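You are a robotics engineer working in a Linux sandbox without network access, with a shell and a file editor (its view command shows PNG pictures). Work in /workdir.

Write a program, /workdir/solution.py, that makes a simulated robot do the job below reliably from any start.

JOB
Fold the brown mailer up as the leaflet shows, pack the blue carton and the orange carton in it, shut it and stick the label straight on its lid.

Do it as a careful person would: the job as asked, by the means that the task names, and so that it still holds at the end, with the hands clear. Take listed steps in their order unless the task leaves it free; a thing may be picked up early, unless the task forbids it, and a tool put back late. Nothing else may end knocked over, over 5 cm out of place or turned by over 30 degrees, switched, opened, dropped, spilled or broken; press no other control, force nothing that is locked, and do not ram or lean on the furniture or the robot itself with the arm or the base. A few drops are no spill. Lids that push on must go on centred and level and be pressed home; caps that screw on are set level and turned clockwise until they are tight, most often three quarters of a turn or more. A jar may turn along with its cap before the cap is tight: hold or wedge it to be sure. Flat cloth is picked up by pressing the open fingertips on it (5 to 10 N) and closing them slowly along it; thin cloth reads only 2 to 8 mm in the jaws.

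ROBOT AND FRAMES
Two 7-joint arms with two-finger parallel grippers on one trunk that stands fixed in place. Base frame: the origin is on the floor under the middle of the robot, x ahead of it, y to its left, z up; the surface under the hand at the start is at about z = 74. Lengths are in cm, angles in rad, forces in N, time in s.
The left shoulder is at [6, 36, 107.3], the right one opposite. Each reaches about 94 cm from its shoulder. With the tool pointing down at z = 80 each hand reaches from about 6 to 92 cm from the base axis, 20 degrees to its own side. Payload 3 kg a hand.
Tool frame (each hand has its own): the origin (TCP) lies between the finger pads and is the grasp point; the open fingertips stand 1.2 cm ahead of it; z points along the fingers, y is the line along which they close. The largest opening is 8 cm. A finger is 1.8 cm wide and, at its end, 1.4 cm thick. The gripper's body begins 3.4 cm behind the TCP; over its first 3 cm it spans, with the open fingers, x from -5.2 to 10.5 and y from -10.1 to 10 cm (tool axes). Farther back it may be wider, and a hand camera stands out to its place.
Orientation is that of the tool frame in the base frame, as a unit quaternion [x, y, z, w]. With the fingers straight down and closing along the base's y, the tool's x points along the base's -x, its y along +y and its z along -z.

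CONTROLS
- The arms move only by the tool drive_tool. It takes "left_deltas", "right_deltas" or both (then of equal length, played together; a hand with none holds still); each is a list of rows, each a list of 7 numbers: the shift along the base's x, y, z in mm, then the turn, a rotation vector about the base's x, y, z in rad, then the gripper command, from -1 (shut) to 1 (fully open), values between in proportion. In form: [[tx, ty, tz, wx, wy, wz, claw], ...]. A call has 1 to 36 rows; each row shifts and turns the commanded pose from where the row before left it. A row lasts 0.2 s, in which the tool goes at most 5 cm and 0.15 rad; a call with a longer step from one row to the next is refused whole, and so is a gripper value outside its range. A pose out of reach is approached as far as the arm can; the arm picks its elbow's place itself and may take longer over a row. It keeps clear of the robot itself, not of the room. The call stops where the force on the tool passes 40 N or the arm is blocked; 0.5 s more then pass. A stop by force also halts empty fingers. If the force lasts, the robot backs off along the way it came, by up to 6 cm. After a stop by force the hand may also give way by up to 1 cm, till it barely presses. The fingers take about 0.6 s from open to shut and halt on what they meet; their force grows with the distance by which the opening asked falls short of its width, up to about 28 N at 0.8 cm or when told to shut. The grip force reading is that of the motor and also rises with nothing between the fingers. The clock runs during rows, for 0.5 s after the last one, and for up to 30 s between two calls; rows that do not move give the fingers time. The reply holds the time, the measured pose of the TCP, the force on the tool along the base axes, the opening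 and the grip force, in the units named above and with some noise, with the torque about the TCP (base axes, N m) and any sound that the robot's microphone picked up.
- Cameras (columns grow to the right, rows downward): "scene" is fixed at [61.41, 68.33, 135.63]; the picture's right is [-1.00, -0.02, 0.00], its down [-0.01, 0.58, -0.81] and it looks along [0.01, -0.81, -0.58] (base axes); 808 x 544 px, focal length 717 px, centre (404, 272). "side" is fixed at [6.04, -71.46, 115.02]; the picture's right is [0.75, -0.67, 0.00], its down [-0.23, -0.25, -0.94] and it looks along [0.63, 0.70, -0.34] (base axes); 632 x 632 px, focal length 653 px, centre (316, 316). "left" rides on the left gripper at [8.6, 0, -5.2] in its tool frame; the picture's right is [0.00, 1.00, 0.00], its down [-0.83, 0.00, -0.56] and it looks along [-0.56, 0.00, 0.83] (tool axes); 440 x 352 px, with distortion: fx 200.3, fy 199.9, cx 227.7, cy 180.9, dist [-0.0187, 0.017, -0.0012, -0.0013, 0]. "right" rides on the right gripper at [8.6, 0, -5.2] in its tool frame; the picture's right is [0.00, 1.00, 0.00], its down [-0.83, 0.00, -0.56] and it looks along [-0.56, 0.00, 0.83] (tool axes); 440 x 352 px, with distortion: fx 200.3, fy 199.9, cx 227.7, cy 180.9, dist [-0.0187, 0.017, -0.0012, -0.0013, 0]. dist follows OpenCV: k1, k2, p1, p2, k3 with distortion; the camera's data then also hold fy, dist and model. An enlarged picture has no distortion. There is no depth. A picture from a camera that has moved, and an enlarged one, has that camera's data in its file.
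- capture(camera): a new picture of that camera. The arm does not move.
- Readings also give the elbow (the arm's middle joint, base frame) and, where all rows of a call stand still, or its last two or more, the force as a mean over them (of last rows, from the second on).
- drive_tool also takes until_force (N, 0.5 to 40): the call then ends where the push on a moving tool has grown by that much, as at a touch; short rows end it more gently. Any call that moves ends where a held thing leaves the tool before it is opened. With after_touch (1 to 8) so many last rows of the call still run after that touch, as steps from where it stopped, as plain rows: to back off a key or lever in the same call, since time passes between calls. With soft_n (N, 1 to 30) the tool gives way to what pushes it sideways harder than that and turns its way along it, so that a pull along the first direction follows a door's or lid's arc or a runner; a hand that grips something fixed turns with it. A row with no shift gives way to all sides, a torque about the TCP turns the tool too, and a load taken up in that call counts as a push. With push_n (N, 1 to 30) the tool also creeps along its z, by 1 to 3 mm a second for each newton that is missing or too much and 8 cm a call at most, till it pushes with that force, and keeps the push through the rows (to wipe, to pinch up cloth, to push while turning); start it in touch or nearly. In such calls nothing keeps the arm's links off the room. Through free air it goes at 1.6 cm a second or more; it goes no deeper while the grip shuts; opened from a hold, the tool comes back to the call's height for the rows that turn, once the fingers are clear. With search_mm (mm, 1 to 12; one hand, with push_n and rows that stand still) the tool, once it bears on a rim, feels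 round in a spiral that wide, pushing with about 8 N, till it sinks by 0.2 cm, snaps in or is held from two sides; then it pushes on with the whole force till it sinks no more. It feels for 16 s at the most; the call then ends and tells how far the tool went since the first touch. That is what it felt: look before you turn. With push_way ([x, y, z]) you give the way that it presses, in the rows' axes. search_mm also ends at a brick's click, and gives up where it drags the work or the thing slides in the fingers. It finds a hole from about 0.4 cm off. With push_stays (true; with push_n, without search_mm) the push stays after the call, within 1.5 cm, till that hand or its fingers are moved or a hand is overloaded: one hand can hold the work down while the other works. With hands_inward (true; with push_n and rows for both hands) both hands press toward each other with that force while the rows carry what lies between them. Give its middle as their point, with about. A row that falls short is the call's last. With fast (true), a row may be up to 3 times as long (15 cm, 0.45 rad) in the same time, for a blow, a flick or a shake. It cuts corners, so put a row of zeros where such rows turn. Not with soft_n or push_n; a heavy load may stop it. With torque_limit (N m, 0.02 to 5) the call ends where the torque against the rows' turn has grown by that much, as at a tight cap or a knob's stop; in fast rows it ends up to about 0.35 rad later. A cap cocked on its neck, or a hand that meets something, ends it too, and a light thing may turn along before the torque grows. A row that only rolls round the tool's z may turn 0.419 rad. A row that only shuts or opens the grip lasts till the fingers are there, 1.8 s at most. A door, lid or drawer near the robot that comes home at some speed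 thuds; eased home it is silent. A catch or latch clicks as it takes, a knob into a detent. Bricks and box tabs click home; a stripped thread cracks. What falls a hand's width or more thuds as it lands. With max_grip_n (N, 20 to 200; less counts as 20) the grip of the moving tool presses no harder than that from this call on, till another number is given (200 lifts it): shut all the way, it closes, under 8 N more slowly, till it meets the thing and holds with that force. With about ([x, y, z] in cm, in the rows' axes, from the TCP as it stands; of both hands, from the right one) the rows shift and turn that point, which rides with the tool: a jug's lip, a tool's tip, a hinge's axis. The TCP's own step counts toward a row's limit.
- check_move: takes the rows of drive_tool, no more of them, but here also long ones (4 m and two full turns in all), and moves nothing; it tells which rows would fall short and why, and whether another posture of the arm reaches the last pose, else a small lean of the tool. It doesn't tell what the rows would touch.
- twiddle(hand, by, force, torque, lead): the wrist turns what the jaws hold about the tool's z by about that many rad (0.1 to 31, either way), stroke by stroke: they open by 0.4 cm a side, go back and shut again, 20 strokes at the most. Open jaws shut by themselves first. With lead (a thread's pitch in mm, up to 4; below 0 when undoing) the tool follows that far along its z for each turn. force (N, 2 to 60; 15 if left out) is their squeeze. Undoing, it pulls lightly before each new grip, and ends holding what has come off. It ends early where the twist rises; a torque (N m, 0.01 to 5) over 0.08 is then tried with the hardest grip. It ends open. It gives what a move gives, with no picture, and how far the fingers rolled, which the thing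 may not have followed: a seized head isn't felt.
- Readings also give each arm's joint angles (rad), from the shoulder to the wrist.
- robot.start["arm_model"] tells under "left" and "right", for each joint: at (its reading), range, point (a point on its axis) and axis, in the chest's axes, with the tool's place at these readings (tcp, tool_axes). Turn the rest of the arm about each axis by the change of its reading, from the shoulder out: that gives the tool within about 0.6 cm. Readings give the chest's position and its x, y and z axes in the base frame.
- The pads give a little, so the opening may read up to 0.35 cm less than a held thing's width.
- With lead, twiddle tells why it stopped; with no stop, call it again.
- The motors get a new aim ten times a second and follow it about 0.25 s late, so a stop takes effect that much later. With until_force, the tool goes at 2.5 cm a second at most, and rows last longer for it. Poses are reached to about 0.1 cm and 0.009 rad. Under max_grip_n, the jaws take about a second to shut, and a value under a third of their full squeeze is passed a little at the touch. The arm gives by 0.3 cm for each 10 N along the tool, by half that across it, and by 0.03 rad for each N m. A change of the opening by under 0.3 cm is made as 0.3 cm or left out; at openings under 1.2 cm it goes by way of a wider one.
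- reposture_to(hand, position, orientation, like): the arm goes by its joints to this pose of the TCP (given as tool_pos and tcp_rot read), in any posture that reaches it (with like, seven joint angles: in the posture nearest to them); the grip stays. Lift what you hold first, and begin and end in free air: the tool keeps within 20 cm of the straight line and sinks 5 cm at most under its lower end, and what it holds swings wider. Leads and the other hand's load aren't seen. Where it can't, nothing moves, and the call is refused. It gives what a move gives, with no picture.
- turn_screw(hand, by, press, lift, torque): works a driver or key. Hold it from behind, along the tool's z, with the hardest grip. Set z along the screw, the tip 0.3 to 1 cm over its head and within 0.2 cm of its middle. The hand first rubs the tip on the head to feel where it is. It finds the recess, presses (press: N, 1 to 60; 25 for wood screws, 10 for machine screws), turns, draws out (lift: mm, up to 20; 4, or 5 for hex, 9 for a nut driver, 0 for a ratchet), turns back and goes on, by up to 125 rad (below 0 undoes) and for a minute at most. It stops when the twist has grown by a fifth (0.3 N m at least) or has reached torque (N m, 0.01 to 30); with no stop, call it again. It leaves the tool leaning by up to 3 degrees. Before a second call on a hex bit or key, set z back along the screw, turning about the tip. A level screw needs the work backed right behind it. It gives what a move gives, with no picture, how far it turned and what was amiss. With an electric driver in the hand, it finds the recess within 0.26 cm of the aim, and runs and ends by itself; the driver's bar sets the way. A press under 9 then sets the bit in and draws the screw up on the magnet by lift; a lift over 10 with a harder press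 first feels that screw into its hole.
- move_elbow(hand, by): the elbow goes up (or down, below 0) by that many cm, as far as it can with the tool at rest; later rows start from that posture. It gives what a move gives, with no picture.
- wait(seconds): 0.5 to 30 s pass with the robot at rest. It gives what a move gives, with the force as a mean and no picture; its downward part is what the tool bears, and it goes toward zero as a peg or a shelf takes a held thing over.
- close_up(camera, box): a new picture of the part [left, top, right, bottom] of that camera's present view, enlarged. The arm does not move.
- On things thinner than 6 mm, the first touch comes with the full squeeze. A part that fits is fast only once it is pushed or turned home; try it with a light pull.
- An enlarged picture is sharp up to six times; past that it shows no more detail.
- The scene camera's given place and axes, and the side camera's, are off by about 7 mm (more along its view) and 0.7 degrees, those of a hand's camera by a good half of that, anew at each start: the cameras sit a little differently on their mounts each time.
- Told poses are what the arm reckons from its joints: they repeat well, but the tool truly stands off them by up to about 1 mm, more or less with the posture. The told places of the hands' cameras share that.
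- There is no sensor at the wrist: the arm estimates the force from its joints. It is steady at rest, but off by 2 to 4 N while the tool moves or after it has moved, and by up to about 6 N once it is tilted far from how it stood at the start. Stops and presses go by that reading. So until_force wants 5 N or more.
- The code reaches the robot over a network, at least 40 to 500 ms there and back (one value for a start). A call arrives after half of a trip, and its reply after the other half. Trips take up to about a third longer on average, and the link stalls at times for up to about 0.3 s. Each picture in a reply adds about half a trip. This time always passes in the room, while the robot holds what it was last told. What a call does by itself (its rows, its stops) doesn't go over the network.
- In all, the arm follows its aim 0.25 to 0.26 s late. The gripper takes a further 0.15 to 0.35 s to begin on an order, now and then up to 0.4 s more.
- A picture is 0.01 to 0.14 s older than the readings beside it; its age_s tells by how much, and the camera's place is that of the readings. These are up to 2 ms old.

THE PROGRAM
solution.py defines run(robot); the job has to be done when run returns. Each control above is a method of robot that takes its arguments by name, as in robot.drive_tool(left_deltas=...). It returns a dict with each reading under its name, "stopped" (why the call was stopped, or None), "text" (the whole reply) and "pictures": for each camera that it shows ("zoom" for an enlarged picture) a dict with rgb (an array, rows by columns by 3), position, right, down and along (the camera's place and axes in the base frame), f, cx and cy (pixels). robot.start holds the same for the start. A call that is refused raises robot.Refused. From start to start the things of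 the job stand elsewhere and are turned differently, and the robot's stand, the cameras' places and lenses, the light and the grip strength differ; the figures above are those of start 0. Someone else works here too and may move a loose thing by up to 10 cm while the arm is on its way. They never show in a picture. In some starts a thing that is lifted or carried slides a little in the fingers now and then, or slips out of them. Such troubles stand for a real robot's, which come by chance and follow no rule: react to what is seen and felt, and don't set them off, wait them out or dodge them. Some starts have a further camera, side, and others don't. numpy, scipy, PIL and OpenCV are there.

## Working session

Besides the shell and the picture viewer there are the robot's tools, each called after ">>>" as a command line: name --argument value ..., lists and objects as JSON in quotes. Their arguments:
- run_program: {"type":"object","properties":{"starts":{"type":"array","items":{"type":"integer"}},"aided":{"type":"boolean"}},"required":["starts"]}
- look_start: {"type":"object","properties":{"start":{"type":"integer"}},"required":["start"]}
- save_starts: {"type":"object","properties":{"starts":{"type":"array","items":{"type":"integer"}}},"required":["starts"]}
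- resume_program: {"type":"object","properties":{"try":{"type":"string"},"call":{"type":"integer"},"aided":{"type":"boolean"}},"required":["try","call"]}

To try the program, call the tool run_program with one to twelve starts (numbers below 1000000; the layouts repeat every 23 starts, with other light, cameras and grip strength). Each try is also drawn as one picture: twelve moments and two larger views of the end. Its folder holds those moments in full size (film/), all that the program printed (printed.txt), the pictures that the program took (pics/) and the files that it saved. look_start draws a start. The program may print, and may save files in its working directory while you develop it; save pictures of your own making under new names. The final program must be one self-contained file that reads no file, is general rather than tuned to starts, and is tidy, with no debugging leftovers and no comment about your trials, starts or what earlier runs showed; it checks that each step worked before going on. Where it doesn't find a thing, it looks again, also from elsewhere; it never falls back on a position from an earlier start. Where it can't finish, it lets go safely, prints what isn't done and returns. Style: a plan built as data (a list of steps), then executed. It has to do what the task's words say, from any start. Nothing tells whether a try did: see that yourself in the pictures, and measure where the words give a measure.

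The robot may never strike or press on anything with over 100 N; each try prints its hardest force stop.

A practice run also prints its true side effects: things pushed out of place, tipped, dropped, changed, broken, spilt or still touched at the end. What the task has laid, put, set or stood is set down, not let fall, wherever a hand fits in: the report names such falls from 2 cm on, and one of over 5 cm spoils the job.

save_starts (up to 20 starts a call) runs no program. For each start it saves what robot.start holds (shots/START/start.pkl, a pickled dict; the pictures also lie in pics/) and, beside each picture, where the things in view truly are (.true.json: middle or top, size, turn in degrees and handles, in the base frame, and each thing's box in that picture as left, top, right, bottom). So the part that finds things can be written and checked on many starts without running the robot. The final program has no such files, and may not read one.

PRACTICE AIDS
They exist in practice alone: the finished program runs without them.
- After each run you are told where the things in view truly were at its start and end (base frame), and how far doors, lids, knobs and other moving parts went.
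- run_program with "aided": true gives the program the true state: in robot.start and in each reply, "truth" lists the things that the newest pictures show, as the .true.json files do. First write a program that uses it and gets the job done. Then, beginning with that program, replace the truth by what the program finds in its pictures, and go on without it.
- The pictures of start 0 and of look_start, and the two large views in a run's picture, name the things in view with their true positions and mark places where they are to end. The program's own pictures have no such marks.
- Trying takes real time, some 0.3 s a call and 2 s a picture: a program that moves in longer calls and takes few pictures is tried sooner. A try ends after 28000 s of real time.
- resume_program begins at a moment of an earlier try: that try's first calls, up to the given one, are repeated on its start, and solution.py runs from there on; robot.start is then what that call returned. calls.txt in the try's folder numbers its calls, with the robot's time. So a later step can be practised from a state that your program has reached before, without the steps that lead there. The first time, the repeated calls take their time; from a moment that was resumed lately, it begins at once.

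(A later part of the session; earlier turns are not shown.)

```bash
cd /workdir; cat tr.py; cat t86.py; cat rp.py; ls runs/110_start457 runs/110_start457/film; ls runs/110_start457/pics | grep png | tr '\n' ' '; sed -n 150,250p runs/110_start457/calls.txt | tr '\n' ';'
```

```text
import pickle,glob,sys,numpy as np
np.set_printoptions(precision=2,suppress=True,linewidth=200)
def trace(run):
    f=open(glob.glob(f'runs/{run}*')[0]+'/trace.pk','rb'); out=[]
    while True:
        try: out.append(pickle.load(f))
        except EOFError: return out
if __name__=='__main__':
    import arms as AR
    for e in trace(sys.argv[1]):
        r=e['r']
        if 'left_joint angles' in r and int(sys.argv[2])<=e['n']<=int(sys.argv[3]):
            print(e['n'],e['where'][0],*[f"{h[0].upper()}{np.round(r[h+'_tool_pos']).astype(int)}{np.array(r[h+'_joint angles']).round(1)}" for h in('left','right')],AR.armarm(r['left_joint angles'],r['right_joint angles'])[0])
import sys,cv2,numpy as np
run=sys.argv[1]; names=sys.argv[2:]
ims=[]
for n in names:
    im=cv2.imread(f'runs/{run}/pics/{n}.png'); cv2.putText(im,n,(4,14),0,.5,(0,255,255),1); ims.append(im)
ims+=[ims[0]*0]*(-len(ims)%3)
cv2.imwrite('v/a.png',np.vstack([np.hstack(ims[i:i+3]) for i in range(0,len(ims),3)]))
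"""offline replay helpers for final-build runs"""
import sys,glob,json,os,cv2,numpy as np,importlib
S=importlib.import_module(os.environ.get('M','sol_105'))
def pic(f):
    d=json.load(open(f[:-4]+'.json')); d['rgb']=cv2.imread(f)[...,::-1].copy(); return d
cam=lambda f: os.path.basename(f)[4:-4]
class Run:
    def __init__(s,run):
        s.run=run; s.fs=[f for f in sorted(glob.glob(f'runs/{run}/pics/*.png')) if not os.path.basename(f).startswith('000')]
        job=s.job=S.Job.__new__(S.Job); job.mounts={}; job.casts={}
        for f in s.fs[:3]: job.casts[cam(f)]=S.colour_cast(pic(f)); job.mounts[cam(f)]=np.zeros(6)
        views=s.views=[s.V(os.path.basename(f)[:-4]) for f in s.fs[:9]]
        job.box=S.find_mailer(views[:7],dict(z=74.,yaw=0),180); job.calibrate(views)
    def V(s,n): return S.View(n[4:],pic(f'runs/{s.run}/pics/{n}.png'),s.job.casts[n[4:]],s.job.mounts[n[4:]])
runs/110_start457:
calls.txt
film
film.png
pics
printed.txt
solution.py

runs/110_start457/film:
00_0s.png
01_33s.png
02_70s.png
03_109s.png
04_159s.png
05_222s.png
06_357s.png
07_489s.png
08_645s.png
09_760s.png
10_890s.png
11_952s.png
000_left.png 000_right.png 000_scene.png 000_side.png 001_scene.png 003_left.png 004_right.png 007_left.png 008_right.png 010_left.png 011_right.png 014_left.png 015_right.png 018_left.png 019_right.png 022_right.png 036_left.png 037_right.png 040_right.png 054_left.png 055_right.png 059_left.png 060_right.png 073_left.png 074_right.png 078_left.png 079_right.png 095_left.png 096_right.png 099_left.png 100_right.png 110_left.png 111_right.png 113_right.png 127_left.png 128_right.png 131_left.png 150_left.png 151_right.png 153_left.png 165_left.png 166_right.png 169_right.png 178_left.png 179_right.png 184_left.png 209_left.png 210_right.png 214_right.png 233_left.png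 235_right.png 239_right.png 271_left.png 272_right.png 276_left.png 314_left.png 315_right.png 317_right.png 325_left.png 326_right.png 331_left.png 353_left.png 354_right.png 358_left.png 393_left.png 394_right.png 395_scene.png 397_left.png 398_right.png 400_left.png 401_right.png 403_left.png 404_right.png 407_left.png 408_right.png 409_scene.png 411_left.png 412_right.png 414_left.png 415_right.png 417_left.png 418_right.png 421_left.png 422_right.png 423_scene.png 425_left.png 426_right.png 428_left.png 429_right.png 431_left.png 432_right.png 150 374.2 s drive_tool;151 376.2 s drive_tool;152 380.8 s drive_tool;153 384.1 s drive_tool;154 385.9 s drive_tool;155 387.9 s drive_tool;156 396.1 s drive_tool;157 398.1 s drive_tool;158 400.8 s drive_tool;159 403.2 s drive_tool;160 407.2 s drive_tool;161 409.2 s drive_tool;162 411.0 s drive_tool;163 413.3 s drive_tool;164 415.1 s drive_tool;165 417.4 s drive_tool;166 421.6 s drive_tool;167 423.9 s reposture_to;168 426.6 s reposture_to;169 427.1 s capture;170 427.9 s capture;171 433.9 s reposture_to;172 436.2 s reposture_to;173 438.9 s drive_tool;174 439.4 s capture;175 441.3 s drive_tool;176 443.2 s drive_tool;177 445.1 s drive_tool;178 447.2 s drive_tool;179 449.1 s drive_tool;180 457.4 s drive_tool;181 459.4 s drive_tool;182 462.2 s drive_tool;183 464.6 s drive_tool;184 472.8 s drive_tool;185 474.8 s drive_tool;186 477.8 s drive_tool;187 479.3 s drive_tool;188 483.7 s drive_tool;189 486.6 s reposture_to;190 488.9 s reposture_to;191 489.4 s capture;192 490.1 s capture;193 495.9 s reposture_to;194 498.1 s reposture_to;195 500.5 s drive_tool;196 501.0 s capture;197 503.5 s drive_tool;198 505.1 s drive_tool;199 507.2 s drive_tool;200 511.4 s drive_tool;201 513.8 s drive_tool;202 517.4 s drive_tool;203 519.8 s drive_tool;204 521.6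 s drive_tool;205 524.0 s drive_tool;206 530.4 s drive_tool;207 533.0 s drive_tool;208 537.0 s drive_tool;209 542.3 s drive_tool;210 543.9 s drive_tool;211 548.1 s drive_tool;212 550.1 s drive_tool;213 553.5 s drive_tool;214 554.9 s drive_tool;215 556.5 s drive_tool;216 559.9 s drive_tool;217 561.3 s drive_tool;218 564.7 s drive_tool;219 566.5 s drive_tool;220 568.5 s drive_tool;221 570.3 s drive_tool;222 574.9 s drive_tool;223 576.5 s reposture_to;224 578.7 s reposture_to;225 579.2 s capture;226 579.9 s capture;227 586.1 s reposture_to;228 588.3 s reposture_to;229 591.4 s drive_tool;230 591.9 s capture;231 595.8 s drive_tool;232 597.4 s drive_tool;233 599.9 s drive_tool;234 604.7 s drive_tool;235 607.2 s drive_tool;236 610.9 s drive_tool;237 613.3 s drive_tool;238 615.0 s drive_tool;239 617.5 s drive_tool;240 623.9 s drive_tool;241 626.5 s drive_tool;242 630.4 s drive_tool;243 635.8 s drive_tool;244 637.4 s drive_tool;245 642.8 s drive_tool;246 644.8 s drive_tool;247 646.4 s drive_tool;248 649.8 s drive_tool;249 651.2 s drive_tool;250 653.2 s drive_tool;
```

```bash
cd /workdir; python3 t86.py 110_start457 178_left 179_right 184_left 209_left 210_right 214_right 233_left 235_right 239_right 271_left 272_right 276_left; cp v/a.png v/b.png; python3 t86.py 110_start457 314_left 315_right 317_right 325_left 326_right 331_left 353_left 354_right 358_left 393_left 394_right 397_left
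```

```text
(no output)
```

View /workdir/v/b.png

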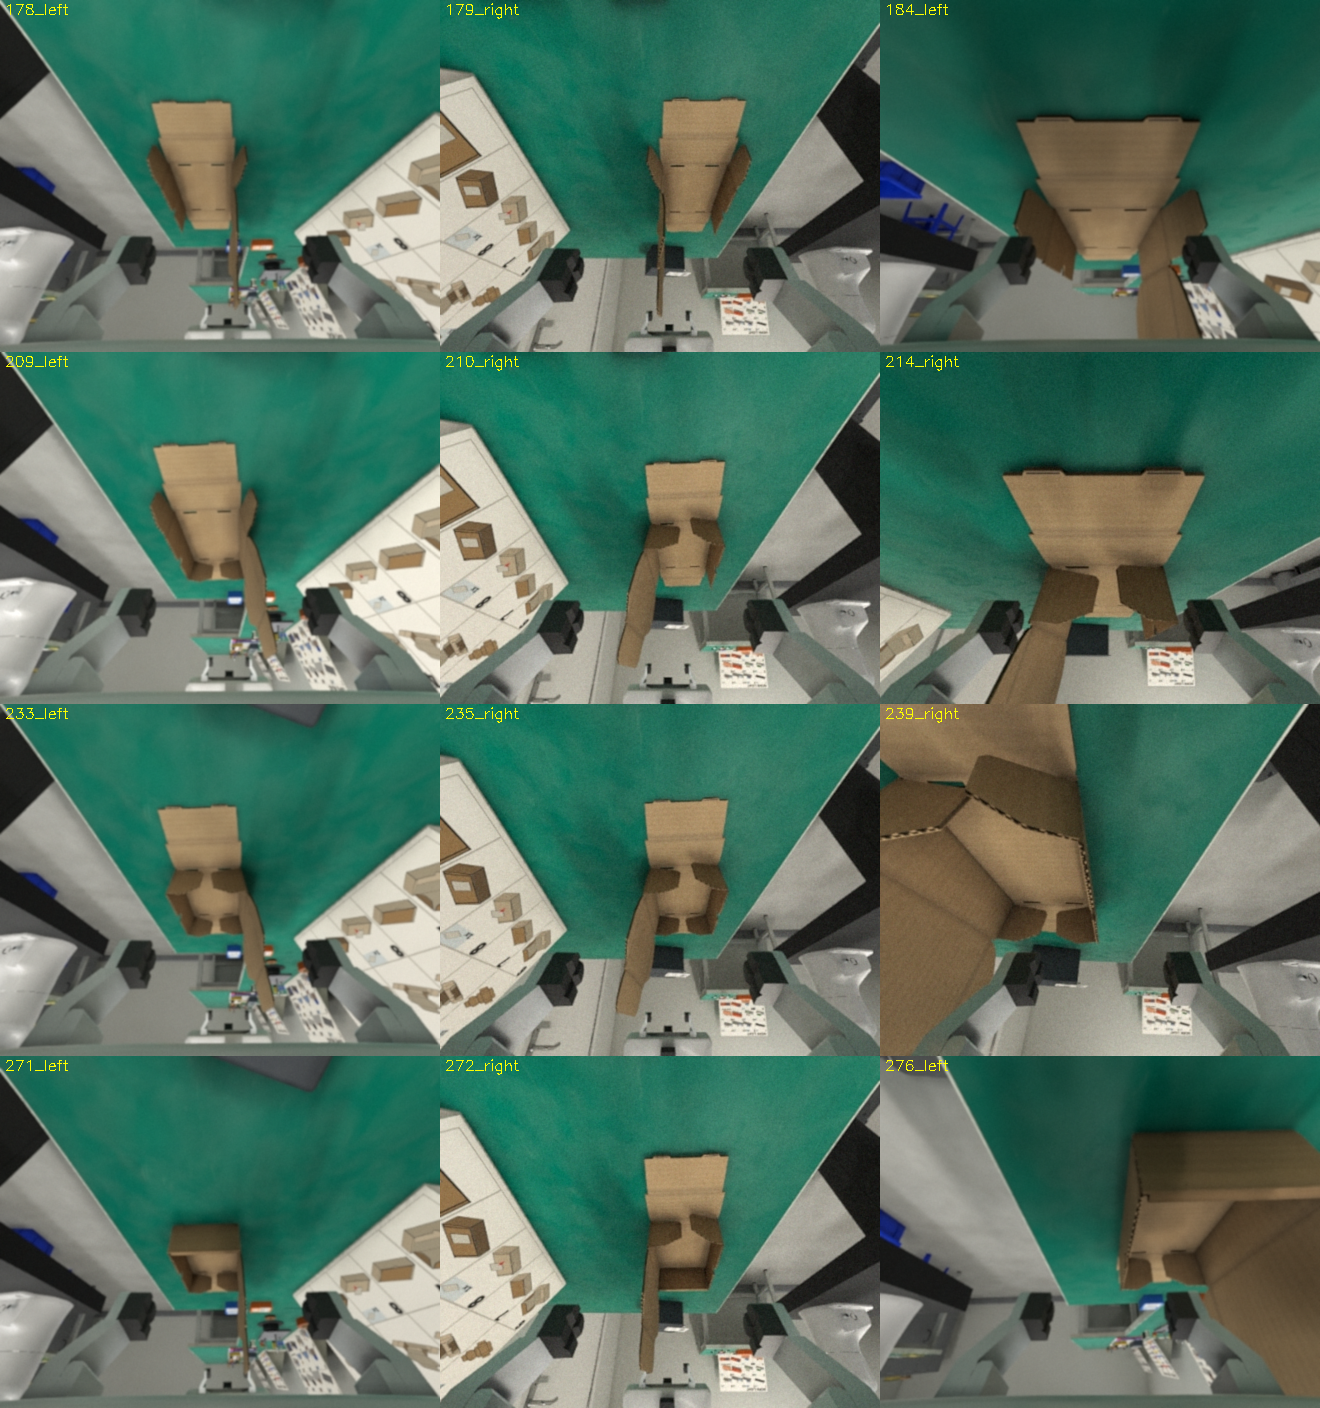

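View /workdir/v/a.png

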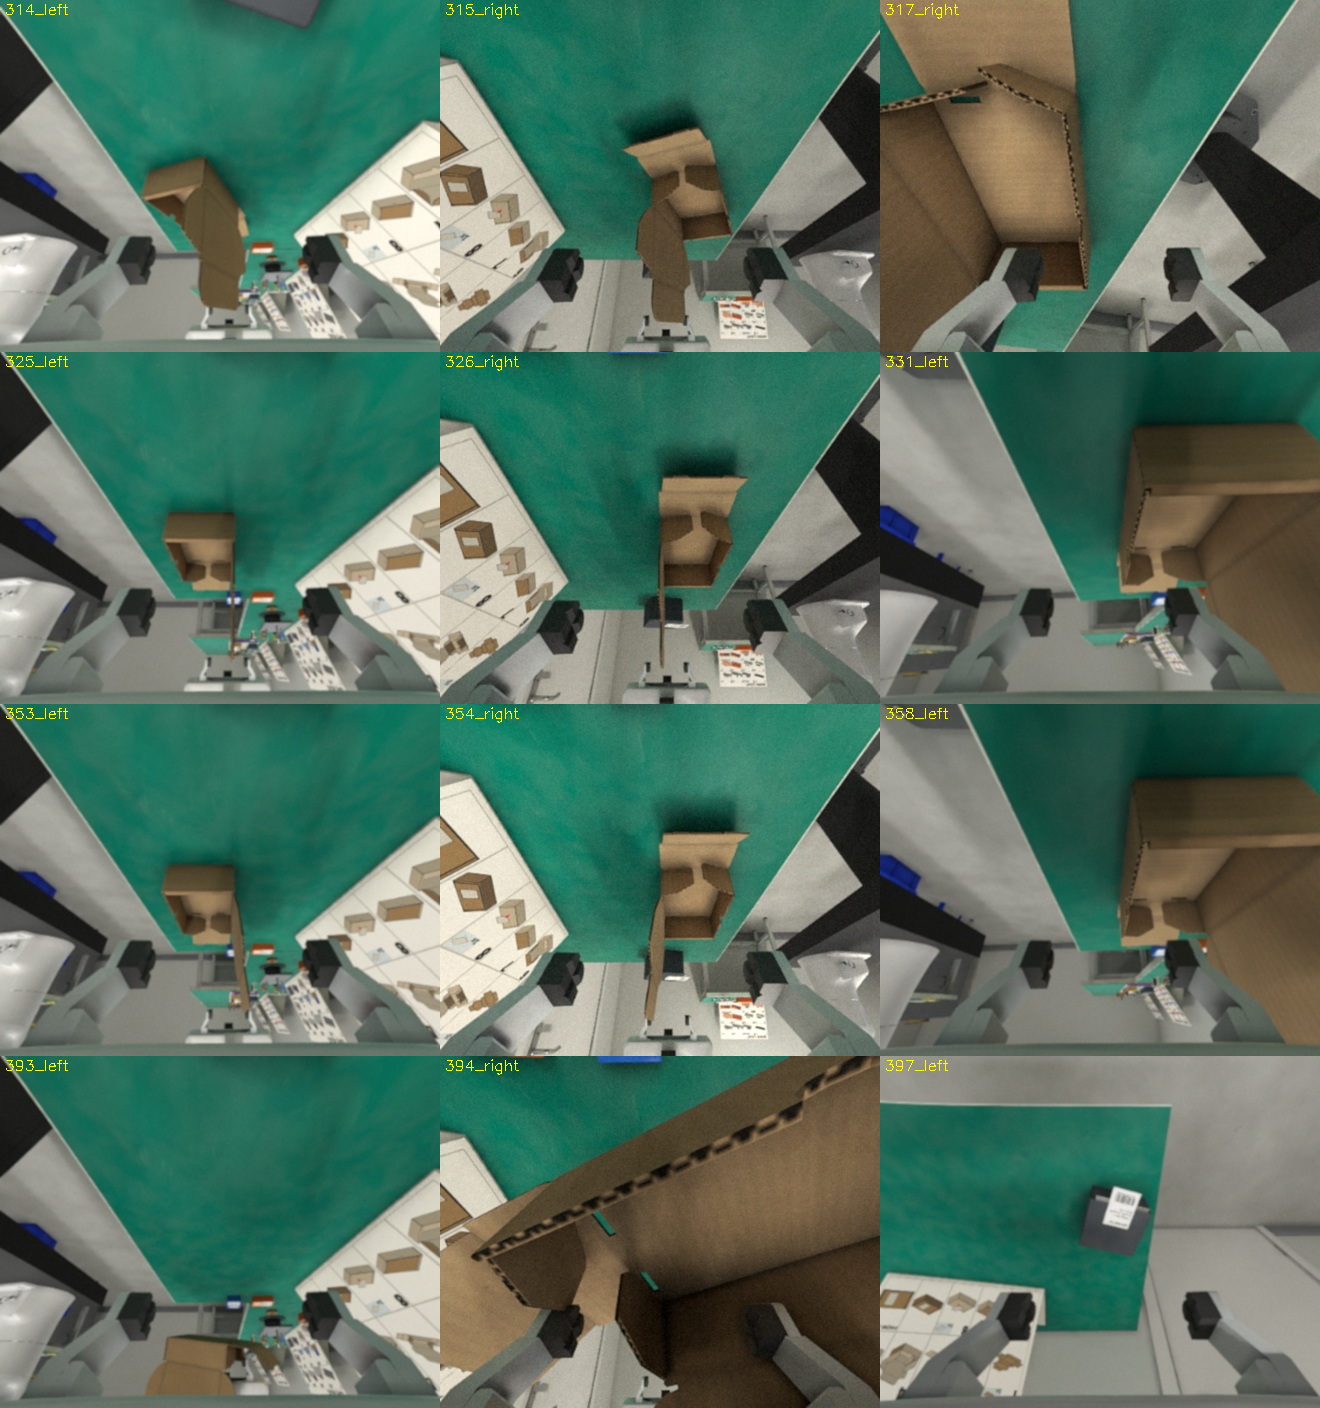

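```bash
cd /workdir; sed -n 138,194p runs/110_start457/calls.txt | tr '\n' ';'; echo; echo; cat runs/109_start439/printed.txt; grep -n -B3 -A30 "reposture_to" runs/109_start439/calls.txt | head -0; cat runs/109_start439/calls.txt | sed -n 100,200p | tr '\n' ';' ; cat mk2.py; cat pr.py; cat dev.py; cat b.py
```

```text
138 348.8 s drive_tool;139 350.6 s drive_tool;140 353.6 s drive_tool;141 355.4 s reposture_to;142 355.9 s capture;143 356.6 s capture;144 362.6 s reposture_to;145 366.0 s reposture_to;146 368.0 s drive_tool;147 368.5 s capture;148 370.4 s drive_tool;149 372.2 s drive_tool;150 374.2 s drive_tool;151 376.2 s drive_tool;152 380.8 s drive_tool;153 384.1 s drive_tool;154 385.9 s drive_tool;155 387.9 s drive_tool;156 396.1 s drive_tool;157 398.1 s drive_tool;158 400.8 s drive_tool;159 403.2 s drive_tool;160 407.2 s drive_tool;161 409.2 s drive_tool;162 411.0 s drive_tool;163 413.3 s drive_tool;164 415.1 s drive_tool;165 417.4 s drive_tool;166 421.6 s drive_tool;167 423.9 s reposture_to;168 426.6 s reposture_to;169 427.1 s capture;170 427.9 s capture;171 433.9 s reposture_to;172 436.2 s reposture_to;173 438.9 s drive_tool;174 439.4 s capture;175 441.3 s drive_tool;176 443.2 s drive_tool;177 445.1 s drive_tool;178 447.2 s drive_tool;179 449.1 s drive_tool;180 457.4 s drive_tool;181 459.4 s drive_tool;182 462.2 s drive_tool;183 464.6 s drive_tool;184 472.8 s drive_tool;185 474.8 s drive_tool;186 477.8 s drive_tool;187 479.3 s drive_tool;188 483.7 s drive_tool;189 486.6 s reposture_to;190 488.9 s reposture_to;191 489.4 s capture;192 490.1 s capture;193 495.9 s reposture_to;194 498.1 s reposture_to;

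Could not fold the right ears in this time: stopped in row 15 (left hand): the force on the tool passed its limit at 40 N (the readings are from after the stop); the commanded pose is now the measured one.
The mailer is folded, packed, shut and labelled.
100 232.9 s reposture_to;101 233.2 s capture;102 233.6 s capture;103 240.6 s drive_tool;104 240.9 s capture;105 243.6 s drive_tool;106 245.3 s drive_tool;107 246.3 s drive_tool;108 248.1 s drive_tool;109 250.0 s drive_tool;110 251.6 s drive_tool;111 254.4 s drive_tool;112 255.8 s reposture_to;113 256.1 s capture;114 256.5 s capture;115 263.0 s reposture_to;116 266.2 s reposture_to;117 268.0 s drive_tool;118 268.2 s capture;119 269.8 s drive_tool;120 271.5 s drive_tool;121 273.3 s drive_tool;122 275.1 s drive_tool;123 279.4 s drive_tool;124 281.9 s drive_tool;125 283.4 s drive_tool;126 285.2 s drive_tool;127 293.2 s drive_tool;128 295.0 s drive_tool;129 297.7 s drive_tool;130 299.9 s drive_tool;131 303.6 s drive_tool;132 305.4 s drive_tool;133 307.0 s drive_tool;134 308.8 s drive_tool;135 310.4 s drive_tool;136 312.2 s drive_tool;137 316.2 s drive_tool;138 318.3 s reposture_to;139 320.8 s reposture_to;140 321.1 s capture;141 321.6 s capture;142 328.6 s reposture_to;143 330.8 s reposture_to;144 332.6 s drive_tool;145 332.9 s capture;146 334.4 s drive_tool;147 336.2 s drive_tool;148 338.0 s drive_tool;149 341.6 s drive_tool;150 349.6 s drive_tool;151 351.4 s drive_tool;152 354.2 s drive_tool;153 355.6 s drive_tool;154 359.8 s drive_tool;155 362.2 s reposture_to;156 365.1 s reposture_to;157 365.5 s capture;158 365.9 s capture;159 372.7 s reposture_to;160 374.8 s reposture_to;161 376.7 s drive_tool;162 376.9 s capture;163 378.5 s drive_tool;164 380.2 s drive_tool;165 382.0 s drive_tool;166 383.8 s drive_tool;167 385.7 s drive_tool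;168 393.7 s drive_tool;169 395.5 s drive_tool;170 398.1 s drive_tool;171 400.5 s drive_tool;172 408.5 s drive_tool;173 410.3 s drive_tool;174 413.2 s drive_tool;175 414.6 s drive_tool;176 419.2 s drive_tool;177 421.9 s reposture_to;178 423.9 s reposture_to;179 424.2 s capture;180 424.6 s capture;181 430.9 s reposture_to;182 432.9 s reposture_to;183 435.1 s drive_tool;184 435.4 s capture;185 438.1 s drive_tool;186 439.7 s drive_tool;187 442.5 s drive_tool;188 446.6 s drive_tool;189 449.6 s drive_tool;190 453.0 s drive_tool;191 455.2 s drive_tool;192 456.9 s drive_tool;193 459.6 s drive_tool;194 465.9 s drive_tool;195 468.3 s drive_tool;196 472.1 s drive_tool;197 476.7 s drive_tool;198 478.1 s drive_tool;199 482.1 s drive_tool;200 483.9 s drive_tool;from mk import *
r=Run('104_start412'); full=survey(r)
full.box=pickle.load(open('s412.pk','rb'))['box']; full.creased={'front','back'}; full.parked={'blue','orange'}
full.box.update({f'right {n}':90 for n in S.SIDE_CREASES})
full.clicks_before={'left':-1}; full.note_locks()
write(full,11,199,'y412')
def run(robot):
    s=robot.start
    open('text.txt','w').write(s['text'])
    for c in ('scene','side','left','right'):
        try: robot.capture(camera=c)
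        except robot.Refused: pass

# ======================================================== development hooks (never in the final file)
import pickle, base64, zlib, sys, time, traceback
np.set_printoptions(precision=2, suppress=True, linewidth=220)
TRACE = open('trace.pk', 'wb')
LOG = open('log.txt', 'w', buffering=1)
def log(*a): print(*a, file=LOG)
LONG = {'front': 'front wall', 'back': 'back wall', 'lid': 'lid', 'tuck': 'tuck flap'}
SHORT = {'front': 'fw', 'back': 'bw', 'lid': 'l', 'tuck': 'tf'}
for _s in HANDS:
    for _k, _v, _a in (('front ear',) * 2 + ('fe',), ('back ear',) * 2 + ('be',), ('outer', 'outer wall', 'o'), ('top', 'wall top', 't'), ('inner', 'inner wall', 'i'), ('wing', 'lid wing', 'w')):
        LONG[f'{_s} {_k}'] = f'{_s} {_v}'; SHORT[f'{_s} {_k}'] = _s[0].upper() + _a
class Spy:
    def __init__(s, robot):
        s.r, s.start, s.Refused, s.n, s.truth, s.said, s.pics = robot, robot.start, robot.Refused, 0, {}, {}, []
        s.note(robot.start)
    def note(s, r):
        s.t = r.get('t', getattr(s, 't', 0))
        for t in r.get('truth') or []: s.truth[t['name'].replace('brown mailer ', '')] = dict(t, t=s.t)
    def folds(s): return {k: s.truth[v]['now'] for k, v in LONG.items() if v in s.truth}
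    def state(s, name, z=74):
        t = s.truth[name]; return dict(x=t['centre'][0], y=t['centre'][1], z=z, yaw=t['yaw'])
    def __getattr__(s, name):
        f = getattr(s.r, name)
        def g(**kw):
            s.n += 1; fr = sys._getframe(1); where = []
            while fr:
                if isinstance(fr.f_locals.get('self'), Job) and fr.f_code.co_name not in ('move', 'capture', '<listcomp>', '<dictcomp>'): where.append(f'{fr.f_code.co_name}:{fr.f_lineno}')
                fr = fr.f_back
            try: r = f(**kw)
            except s.Refused as e: log(s.n, 'REFUSED', where[:2], e); raise
            s.note(r); txt = ''
            pickle.dump(dict(n=s.n, where=where, kw=kw, r={k: v for k, v in r.items() if k not in ('pictures', 'truth', 'text')}), TRACE); TRACE.flush()
            if name in ('capture', 'close_up'): s.pics.append((kw['camera'], next(iter(r['pictures'].values())), s.n))
            else:
                for h in HANDS:
                    if h + '_deltas' in kw or kw.get('hand') == h or np.linalg.norm(r[h + '_ft_force']) > 8:
                        txt += f" {h[0].upper()}{np.round(r[h + '_ft_force']).astype(int).tolist()}w{r[h + '_grip_width']:.1f}".replace(', ', ',')
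            now = {SHORT[k]: round(v) for k, v in s.folds().items()}
            for k, a in (('brown mailer', 'M'), ('blue carton', 'B'), ('orange carton', 'O'), ('label', 'Lb')):
                if k in s.truth:
                    m = s.truth[k]; now[a] = f"({m['centre'][0]},{m['centre'][1]},{m['centre'][2] - 74:.1f},{m['yaw']:.0f}" + (f",t{m['tilt']}" if m.get('tilt') else '') + ')'
            ch = ' '.join(f'{k}={v}' for k, v in now.items() if s.said.get(k, 0) != v); s.said = now
            short = [l for l in r['text'].split('\n') if 'out of reach' in l]
            if txt or ch or name not in ('capture', 'close_up'):
                log(f"{s.n} {s.t:.0f}s {'<'.join(where[:2])}{txt} {ch}", *([f"STOP {r['stopped']}"] if r['stopped'] else []), *short, *([f"HEARD {r['heard']}"] if r.get('heard') else []))
            if r['stopped'] and ('its limit' in r['stopped'] or 'blocked' in r['stopped']) and CFG.get('stoppics', 1):
                for c in ('scene', 'side'):
                    with suppress(s.Refused): s.r.capture(camera=c); s.n += 1
            return r
        return g
def err(s, t, per=360): return vec(s['x'] - t['x'], s['y'] - t['y'], wrap(s['yaw'] - t['yaw'], per))
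def save(name, **d): open(name, 'wb').write(zlib.compress(pickle.dumps(d), 1))

class Dev(Job):
    def dump(s, tag, **more):
        r = s.robot; save(f'{tag}_{r.n:03d}.pk', pics=r.pics, truth=r.truth, mounts=s.mounts, step=getattr(s, 'title', ''), reading={k: v for k, v in s.arms.reading.items() if k != 'pictures'}, **more); r.pics = []
    def capture(s, camera):
        t0 = s.robot.t; view = Job.capture(s, camera)
        if sys._getframe(1).f_code.co_name in ('pick_inside', 'find_again', 'see_label'): s.dump('cap', expected=dict(s.box), cartons=s.cartons, label=s.label, t0=t0, where=sys._getframe(1).f_code.co_name)
        return view
    def survey(s):
        try: Job.survey(s)
        finally: s.dump('survey')
        r = s.robot
        if 'brown mailer' in r.truth:
            log('SURVEY box', err(s.box, r.state('brown mailer')), *[err(s.cartons[c], r.state(c + ' carton'), 180) for c in s.cartons if c + ' carton' in r.truth], 'label', err(s.label, r.state('label')) if 'label' in r.truth else None)
        log('  site', s.places['edge'], 'bench', s.places['bench']['x'])
    def confirm(s, *hands):
        r = s.robot; r.pics = []; expected = dict(s.box); t0 = r.t
        try: Job.confirm(s, *hands)
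        finally:
            s.dump('conf', expected=expected, found=dict(s.box), t0=t0)
        if r.truth.get('brown mailer', {}).get('t', -1) >= t0:
            e = err(s.box, r.state('brown mailer'))
            if np.abs(e / [.3, .3, 1.5]).max() > 1: log('CONFIRM err', e)
            if CFG.get('truth', 0) and np.abs(e[:2]).max() > 1: raise Trouble('the mailer has moved')
    def look(s):
        r = s.robot; expected = dict(s.box); r.pics = []; t0 = r.t
        try: Job.look(s)
        finally:
            if CFG.get('scene', 1): s.capture('scene')
            s.dump('look', expected=expected, found=dict(s.box), t0=t0)
        if 'brown mailer' in r.truth:
            folds = {k: v for k, v in r.folds().items() if r.truth[LONG[k]]['t'] >= t0}; true = {**r.state('brown mailer'), **folds}
            def show(k): d = s.box.get(k, 0) - true[k]; return f"{SHORT[k]}={true[k]:.0f}" + (f"({d:+.0f})" if abs(d) > 4 and not CFG.get('truth', 0) else '')
            log('LOOK', f'{r.t:.0f}s err', err(s.box, true), ' '.join(show(k) for k in folds if abs(true[k] - s.shown.get(k, 0)) > 2.5 or abs(s.box.get(k, 0) - true[k]) > 6)); s.shown = {**s.shown, **folds}
            if CFG.get('truth', 0): s.box.update(true)
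        else: log('LOOK', f'{r.t:.0f}s', ' '.join(f'{SHORT.get(k, k)}={v:.{int(k in "xy")}f}' for k, v in s.box.items() if k not in s.locked and k != 'z' and (k in 'xy' or abs(v - s.shown.get(k, 0)) > 2.5))); s.shown = dict(s.box)
    shown = {}
    if CFG.get('truth', 0):
        def is_packed(s, c): return np.abs(Frame(**s.box).local_point(vec(*s.robot.truth[c + ' carton']['centre'])) - [0, 0, 1.4]).clip(0).dot([1 / 9, 1 / 5, 1]) < 1.3
        def label_is_on(s): return 'label' in s.robot.truth and np.linalg.norm(Frame(**s.box).local_point(vec(*s.robot.truth['label']['centre'])) - [3, 0, 5.6]) < 2
def run(robot):
    spy = Spy(robot)
    if 'left_tool_pos' not in spy.start: spy.start = {**robot.wait(seconds=.5), 'pictures': {}}
    job = Dev(spy); plan = make_plan(job); first = 0
    if 'state' in CFG:
        st = pickle.loads(zlib.decompress(base64.b64decode(CFG['state']))); first = st['step']; spy.n = st['n'] + 1; spy.truth = {**st['truth'], **spy.truth}
        spy.said = {}; job.__dict__.update(st['job']); job.clicks_before = dict.fromkeys(getattr(job, 'clicked', job.clicks_before), -1)
        if 'site' in st['job']: job.places = dict(edge=job.site, bench=job.bench, packing=job.bench, closing=job.closing); job.clicks_before = {h: -1 for h in job.clicked}; job.packed = set(list(CARTON_SLOTS)[:max(first - 12, 0)])
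        job.title = 'resume'; job.look()
        if 'after' in CFG: exec(CFG['after'], globals(), dict(job=job))
    for number, step in list(enumerate(plan))[first:CFG.get('upto', 99)]:
        job.title = step.title; log(f'== {number} {step.title} (call {spy.n})')
        save(f'state_{number:02d}.pk', step=number, n=spy.n, truth=spy.truth, job={k: v for k, v in job.__dict__.items() if k not in ('robot', 'arms', 'views', 'swivels')}, aim={h: tuple(p) for h, p in job.arms.aim.items()})
        try: carry_out(job, step._replace(tries=min(step.tries, CFG.get('tries', 99)) if step.tries <= 3 else step.tries))
        except Trouble as trouble:
            log('GAVE UP', step.title, trouble); print('GAVE UP', step.title, trouble); return
        except Exception: log(traceback.format_exc()); print('CRASH'); return
    save(f'state_{number + 1:02d}.pk', step=number + 1, n=spy.n, truth=spy.truth, job={k: v for k, v in job.__dict__.items() if k not in ('robot', 'arms', 'views', 'swivels')}, aim={h: tuple(p) for h, p in job.arms.aim.items()})
    log('END', spy.t); print('END')
_print = print
def print(*a, **k):
    if 'file' not in k: _print('PRINT', *a, file=LOG)
    if 'file' in k or not str(a[0]).startswith('Could'): _print(*a, **k)
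"""b.py [final] | [upto=N] [truth=0] [from=RUNDIR:STEP] [extra=file]"""
import sys,glob,base64,pickle,zlib,py_compile
src=''.join(open(f).read() for f in sorted(glob.glob('src/p*.py')))
cfg={}; extra=''
for a in sys.argv[1:]:
    if a=='final': cfg=None; break
    k,v=a.split('=',1)
    if k=='from':
        d,n=v.split(':'); d=glob.glob(f'runs/{d}*'); assert len(d)==1,d
        raw=open(f'{d[0]}/state_{int(n):02d}.pk','rb').read(); cfg['state']=base64.b64encode(raw).decode(); print('resume',d[0][5:],'call',pickle.loads(zlib.decompress(raw))['n'])
    elif k=='extra': extra=open(v).read()
    elif k=='after': cfg[k]=v
    else: cfg[k]=int(v)
if cfg is not None: src+=f'\nCFG={cfg!r}\n'+open('dev.py').read()+extra
open('solution.py','w').write(src); py_compile.compile('solution.py',doraise=True)
```

```bash
cd /workdir; python3 b.py upto=9 scene=0; cat arms.py | head -60; cat t96.py
```

```text
import numpy as np
from kin import Kin
KN={h:Kin(h) for h in('left','right')}
def caps(h,q):
    """capsules: name, a, b, radius"""
    tp,R,P,X=KN[h].fk(np.array(q,float)); S,E,W,J=P[1],P[3],P[5],P[6]; z=R[:,2]; k=1 if h=='right' else -1; f=X[4]*np.sign(X[4]@(W-E))
    return [('upper',S,E,6.5),('fore',W-38.4*f,W,5.5),('bulge',W+7.5*k*X[5],W-15*f+6.5*k*X[5],5.5),('wrist',W,J,5.),('flange',J-12*z,tp-11*z,4.6)],(S,E,W,J,X)
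def segd(a,b,c,d,n=25):
    t=np.linspace(0,1,n)[:,None]; U=a+(b-a)*t; V=c+(d-c)*t; return np.linalg.norm(U[:,None]-V[None],axis=2).min()
def armarm(ql,qr): return sorted((round(float(segd(a[1],a[2],b[1],b[2])-a[3]-b[3]),1),a[0],b[0]) for a in caps('left',ql)[0] for b in caps('right',qr)[0])[:3]
def solve(h,p,R,q0=None):
    k=1 if h=='right' else -1; az=np.arctan2(p[1]+36*k,p[0]-6)
    if q0 is None:
        up=-R.apply([0,0,1]); from scipy.spatial.transform import Rotation as Ro
        ax=np.cross(up,[0,0,1]); n=np.linalg.norm(ax); x=-(Ro.from_rotvec(ax/max(n,1e-9)*np.arctan2(n,up[2]))*R).apply([1,0,0]); yaw=(np.arctan2(x[1],x[0])-k*1.3+np.pi)%(2*np.pi)+k*1.3-np.pi
        q0=[k*az,.2,0,1.95,0,1.,k*(az-yaw)]
    return KN[h].ik(p,R,q0)
def report(B,L=None,R=None,prev=None):
    Q={}; out=''
    for h,q in(('left',L),('right',R)):
        if q is None: continue
        Q[h],e=solve(h,B.P(q[0]),B.R*q[1],prev and prev.get(h)); m=KN[h].margin(Q[h]); low=min((min(c[1][2],c[2][2])-c[3]-74,c[0]) for c in caps(h,Q[h])[0])
        out+=f"{h[0]}{Q[h].round(1)} e={e:.1f} m={m.min():.2f}@{m.argmin()+1} low={low[0]:.0f} "
    if len(Q)==2: out+=str(armarm(Q['left'],Q['right'])[0])
    return out,Q
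if __name__=='__main__':
    np.set_printoptions(precision=2,suppress=True,linewidth=200)
    ql=[0.447,0.349,0.145,2.203,-0.087,0.597,0.653]; qr=[0.101,1.485,1.126,0.813,-0.86,1.484,-2.358]
    for h,q in(('left',ql),('right',qr)):
        tp,R,P,X=KN[h].fk(np.array(q)); print(tp,'\n',np.c_[P,X])
    print(armarm(ql,qr))
    print(caps('right',[0.311,0.986,-0.096,1.295,0.122,0.845,0.611])[0][1])
import numpy as np, arms as AR, sol_105 as S
np.set_printoptions(precision=1,suppress=True,linewidth=200)
def sol(h,pose,sw):
    b=np.arctan2(pose.at[1]+36*S.SIGN[h],pose.at[0]-6); roll=b-np.radians(S.yaw_and_lean(h,pose.rot)[0])
    like=S.vec(S.SIGN[h]*b,.3,0,2.1,.5,.8,S.SIGN[h]*roll)+sw*S.SWIVEL
    return AR.KN[h].ik(pose.at,pose.rot,like)
def follow(h,q,poses):
    for a,b in zip(poses,poses[1:]):
        for s in np.linspace(0,1,12)[1:]:
            p=S.blend(h,a,b,s); q,e=AR.KN[h].ik(p.at,p.rot,q)
    return q,e
low=lambda h,q: min((round(min(c[1][2],c[2][2])-c[3]-74),c[0]) for c in AR.caps(h,q)[0])
for bx,by in ((57,-8),(52,-8),(63,-8),(57,-16),(57,0)):
  F=S.Frame(bx,by,74,-90); H=S.Frame(63,by,74,-90)
  for hand in ('right','left'):
    o=S.OTHER[hand]; P=lambda p,h:F.pose(p.on(h))
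    for sw in (0,-.5,-1):
        q,_=sol(o,H.pose(S.HOME.on(o)),sw)
        qg,e=follow(o,q,[H.pose(S.HOME.on(o)),P(S.SIDE_GRIP.shifted(8,-2,12),o),P(S.SIDE_GRIP,o)])
        qt,e2=follow(o,qg,[P(S.SIDE_GRIP,o),P(S.SIDE_GRIP.turned(S.about(S.Y,14),(9 if hand=='right' else 20)*S.X),o)])
        qf,_=follow(o,q,[H.pose(S.HOME.on(o)),P(S.ON_FLAP,o)])
        out=[]
        for sw2 in (0,-.5,-1):
            w,_=sol(hand,H.pose(S.HOME.on(hand)),sw2)
            w,_=follow(hand,w,[H.pose(S.HOME.on(hand))]+[P(p,hand) for p in (S.lid_nudge(-1,-20),S.flap_hook(0),S.flap_hook(190),S.flap_roll(205),S.astride_side(8.05,-2,2.3))])
            out.append(AR.armarm(*((qg,w) if o=='left' else (w,qg)))[0][0])
        w,_=sol(hand,H.pose(S.HOME.on(hand)),1); ears=[]
        for end,f,wall in ((1,150,79),(-1,145,85)):
            w,_=follow(hand,w,[H.pose(S.HOME.on(hand)),P(S.on_ear(end,-30,wall),hand),P(S.on_ear(end,f,wall),hand)]) if end==1 else follow(hand,w,[P(S.on_ear(1,150,79),hand),P(S.on_ear(end,-30,wall),hand),P(S.on_ear(end,f,wall),hand)])
            ears.append(AR.armarm(*((qf,w) if o=='left' else (w,qf)))[0][0])
        print((bx,by),hand[0],'holder',sw,qg,f'm{AR.KN[o].margin(qg).min():.2f} tilt m{AR.KN[o].margin(qt).min():.2f} e{e2:.1f}',low(o,qt),'side',out,'ears',ears)
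```

>>> run_program --starts '[439,457]' --aided true

```text
start 439: the program ran to its end; ended at 366 s after 165 calls; force stops 0; side effects: none; picture: runs/111_start439/film.png
truly, at the start (base frame, cm): brown mailer middle [58.9, -1.4, 74.1], turned -84.0 degrees; blue carton middle [77.7, -18.1, 75.1], turned 65.0 degrees; brown mailer inside top [59.3, -1.3, 74.3], turned -84.0 degrees; orange carton middle [58.6, -36.1, 75.1], turned 85.0 degrees; label middle [63.8, 31.1, 81.5], turned -115.0 degrees; label feeder middle [67.9, 29.2, 77.7], turned -115.0 degrees; brown mailer left inner wall middle [57.0, 16.0, 74.1], turned to 0.0 degrees (shut 90.0, open 0.0); brown mailer left wall top middle [57.3, 13.1, 74.1], turned to 0.0 degrees (shut 90.0, open 0.0); brown mailer left outer wall middle [57.6, 10.1, 74.1], turned to -0.0 degrees (shut 90.0, open 0.0); brown mailer left back ear middle [65.5, 10.3, 74.1], turned to 0.0 degrees (shut 90.0, open 0.0); brown mailer left front ear middle [49.8, 8.6, 74.1], turned to -0.0 degrees (shut 90.0, open 0.0); brown mailer right front ear middle [52.2, -13.0, 74.1], turned to -0.0 degrees (shut 90.0, open 0.0); brown mailer right inner wall middle [60.7, -18.7, 74.1], turned to 0.0 degrees (shut 90.0, open 0.0); brown mailer right wall top middle [60.4, -15.8, 74.1], turned to 0.0 degrees (shut 90.0, open 0.0); brown mailer right outer wall middle [60.1, -12.8, 74.1], turned to -0.0 degrees (shut 90.0, open 0.0); brown mailer left lid wing middle [73.8, 10.0, 74.1], turned to 0.0 degrees (shut 90.0, open 0.0)
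truly, at the end (base frame, cm): brown mailer middle [59.4, -8.0, 74.1], turned -87.0 degrees; blue carton middle [76.7, -32.9, 75.1], turned 91.0 degrees; brown mailer inside top [59.8, -8.0, 74.3], turned -87.0 degrees; orange carton middle [58.7, -42.0, 75.1], turned 90.0 degrees; label middle [63.8, 31.1, 81.5], turned -115.0 degrees; brown mailer left lid wing middle [66.1, 2.0, 84.6], turned to 0.5 degrees (shut 90.0, open 0.0); brown mailer right lid wing middle [66.9, -17.2, 84.7], turned to 7.6 degrees (shut 90.0, open 0.0); brown mailer right inner wall middle [60.3, -25.4, 74.3], turned to 1.1 degrees (shut 90.0, open 0.0); brown mailer left inner wall middle [58.4, 9.4, 74.1], turned to 0.3 degrees (shut 90.0, open 0.0); label feeder middle [67.9, 29.2, 77.7], turned -115.0 degrees; brown mailer left back ear middle [65.5, 3.0, 76.5], turned to -22.4 degrees (shut 90.0, open 0.0); brown mailer right wall top middle [60.2, -22.5, 74.2], turned to 1.0 degrees (shut 90.0, open 0.0); brown mailer left wall top middle [58.6, 6.5, 74.2], turned to -0.3 degrees (shut 90.0, open 0.0); brown mailer right back ear middle [63.3, -16.3, 77.0], turned to 89.6 degrees (shut 90.0, open 0.0); brown mailer right outer wall middle [60.0, -19.5, 74.1], turned to -0.0 degrees (shut 90.0, open 0.0); brown mailer right front ear middle [56.1, -16.6, 77.1], turned to 92.4 degrees (shut 90.0, open 0.0)
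truly, parts that move: brown mailer left inner wall turns from 90 (shut) to 0 (open) degrees: 0 at the start, 0 to 1.4 on the way, 0.3 at the end; brown mailer left wall top turns from 90 (shut) to 0 (open) degrees: 0 at the start, -0.5 to 1.7 on the way, -0.3 at the end; brown mailer left outer wall turns from 90 (shut) to 0 (open) degrees: -0 at the start, -0.2 to 3.8 on the way, 0 at the end; brown mailer left back ear turns from 90 (shut) to 0 (open) degrees: 0 at the start, -48.8 to 0.2 on the way, -22.4 at the end; brown mailer left front ear turns from 90 (shut) to 0 (open) degrees: -0 at the start, -27.9 to 0.7 on the way, -12.7 at the end; brown mailer right front ear turns from 90 (shut) to 0 (open) degrees: -0 at the start, -27.9 to 158.1 on the way, 92.4 at the end; brown mailer right inner wall turns from 90 (shut) to 0 (open) degrees: 0 at the start, 0 to 1.1 on the way, 1.1 at the end; brown mailer right wall top turns from 90 (shut) to 0 (open) degrees: 0 at the start, 0 to 1 on the way, 1 at the end
END

start 457: the program ran to its end; ended at 434 s after 168 calls; force stops 0; side effects: none; picture: runs/111_start457/film.png
truly, at the start (base frame, cm): brown mailer middle [65.1, 11.4, 74.1], turned -172.0 degrees; blue carton middle [64.4, -39.7, 75.1], turned 129.0 degrees; brown mailer inside top [65.1, 11.0, 74.3], turned -172.0 degrees; orange carton middle [69.6, -29.4, 75.1], turned 2.0 degrees; label middle [60.0, 31.5, 81.5], turned -106.0 degrees; brown mailer right lid wing middle [57.8, -5.8, 74.1], turned to 0.0 degrees (shut 90.0, open 0.0); label feeder middle [64.3, 30.3, 77.7], turned -106.0 degrees; brown mailer tuck flap middle [68.4, -11.8, 74.1], turned to -0.0 degrees (shut 90.0, open 0.0); brown mailer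 front wall middle [63.9, 19.4, 74.1], turned to 0.0 degrees (shut 90.0, open 0.0); brown mailer right back ear middle [55.4, 2.1, 74.1], turned to 0.0 degrees (shut 90.0, open 0.0); brown mailer right front ear middle [53.2, 17.7, 74.1], turned to -0.0 degrees (shut 90.0, open 0.0); brown mailer lid middle [67.3, -4.4, 74.1], turned to -0.0 degrees (shut 90.0, open 0.0); brown mailer right outer wall middle [53.7, 9.8, 74.1], turned to -0.0 degrees (shut 90.0, open 0.0); brown mailer left front ear middle [74.7, 20.8, 74.1], turned to -0.0 degrees (shut 90.0, open 0.0); brown mailer right wall top middle [50.7, 9.4, 74.1], turned to 0.0 degrees (shut 90.0, open 0.0); brown mailer left outer wall middle [76.4, 13.1, 74.1], turned to -0.0 degrees (shut 90.0, open 0.0)
truly, at the end (base frame, cm): brown mailer middle [59.1, -8.2, 74.2], turned -88.0 degrees; blue carton middle [65.1, -41.0, 75.1], turned -180.0 degrees; brown mailer inside top [59.5, -8.2, 74.3], turned -88.0 degrees; orange carton middle [74.5, -40.1, 75.1], turned 91.0 degrees; label middle [60.0, 31.5, 81.5], turned -106.0 degrees; brown mailer left lid wing middle [66.4, 1.7, 84.6], turned to 0.4 degrees (shut 90.0, open 0.0); brown mailer right lid wing middle [66.7, -17.6, 84.6], turned to 7.8 degrees (shut 90.0, open 0.0); brown mailer right inner wall middle [59.7, -25.6, 74.3], turned to 1.2 degrees (shut 90.0, open 0.0); brown mailer left inner wall middle [58.6, 9.2, 74.1], turned to 0.3 degrees (shut 90.0, open 0.0); label feeder middle [64.3, 30.3, 77.7], turned -106.0 degrees; brown mailer left back ear middle [65.5, 2.7, 76.4], turned to -21.7 degrees (shut 90.0, open 0.0); brown mailer right wall top middle [59.6, -22.7, 74.2], turned to 1.1 degrees (shut 90.0, open 0.0); brown mailer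 left wall top middle [58.7, 6.3, 74.2], turned to -0.4 degrees (shut 90.0, open 0.0); brown mailer right back ear middle [63.0, -16.6, 77.1], turned to 89.2 degrees (shut 90.0, open 0.0); brown mailer right outer wall middle [59.5, -19.7, 74.1], turned to -0.0 degrees (shut 90.0, open 0.0); brown mailer left outer wall middle [58.8, 3.3, 74.2], turned to 0.0 degrees (shut 90.0, open 0.0)
truly, parts that move: brown mailer right lid wing turns from 90 (shut) to 0 (open) degrees: 0 at the start, 0 to 24.6 on the way, 7.8 at the end; brown mailer tuck flap turns from 90 (shut) to 0 (open) degrees: -0 at the start, -0 to -0 on the way, 0 at the end; brown mailer front wall turns from 90 (shut) to 0 (open) degrees: 0 at the start, 0 to 146.9 on the way, 83.8 at the end; brown mailer right back ear turns from 90 (shut) to 0 (open) degrees: 0 at the start, -46.9 to 151.7 on the way, 89.2 at the end; brown mailer right front ear turns from 90 (shut) to 0 (open) degrees: -0 at the start, -27.9 to 151.9 on the way, 89 at the end; brown mailer lid turns from 90 (shut) to 0 (open) degrees: -0 at the start, -0.6 to 10.8 on the way, -0.2 at the end; brown mailer right outer wall turns from 90 (shut) to 0 (open) degrees: -0 at the start, -1 to 0.4 on the way, -0 at the end; brown mailer left front ear turns from 90 (shut) to 0 (open) degrees: -0 at the start, -27.9 to 0.4 on the way, -12.6 at the end
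END
```

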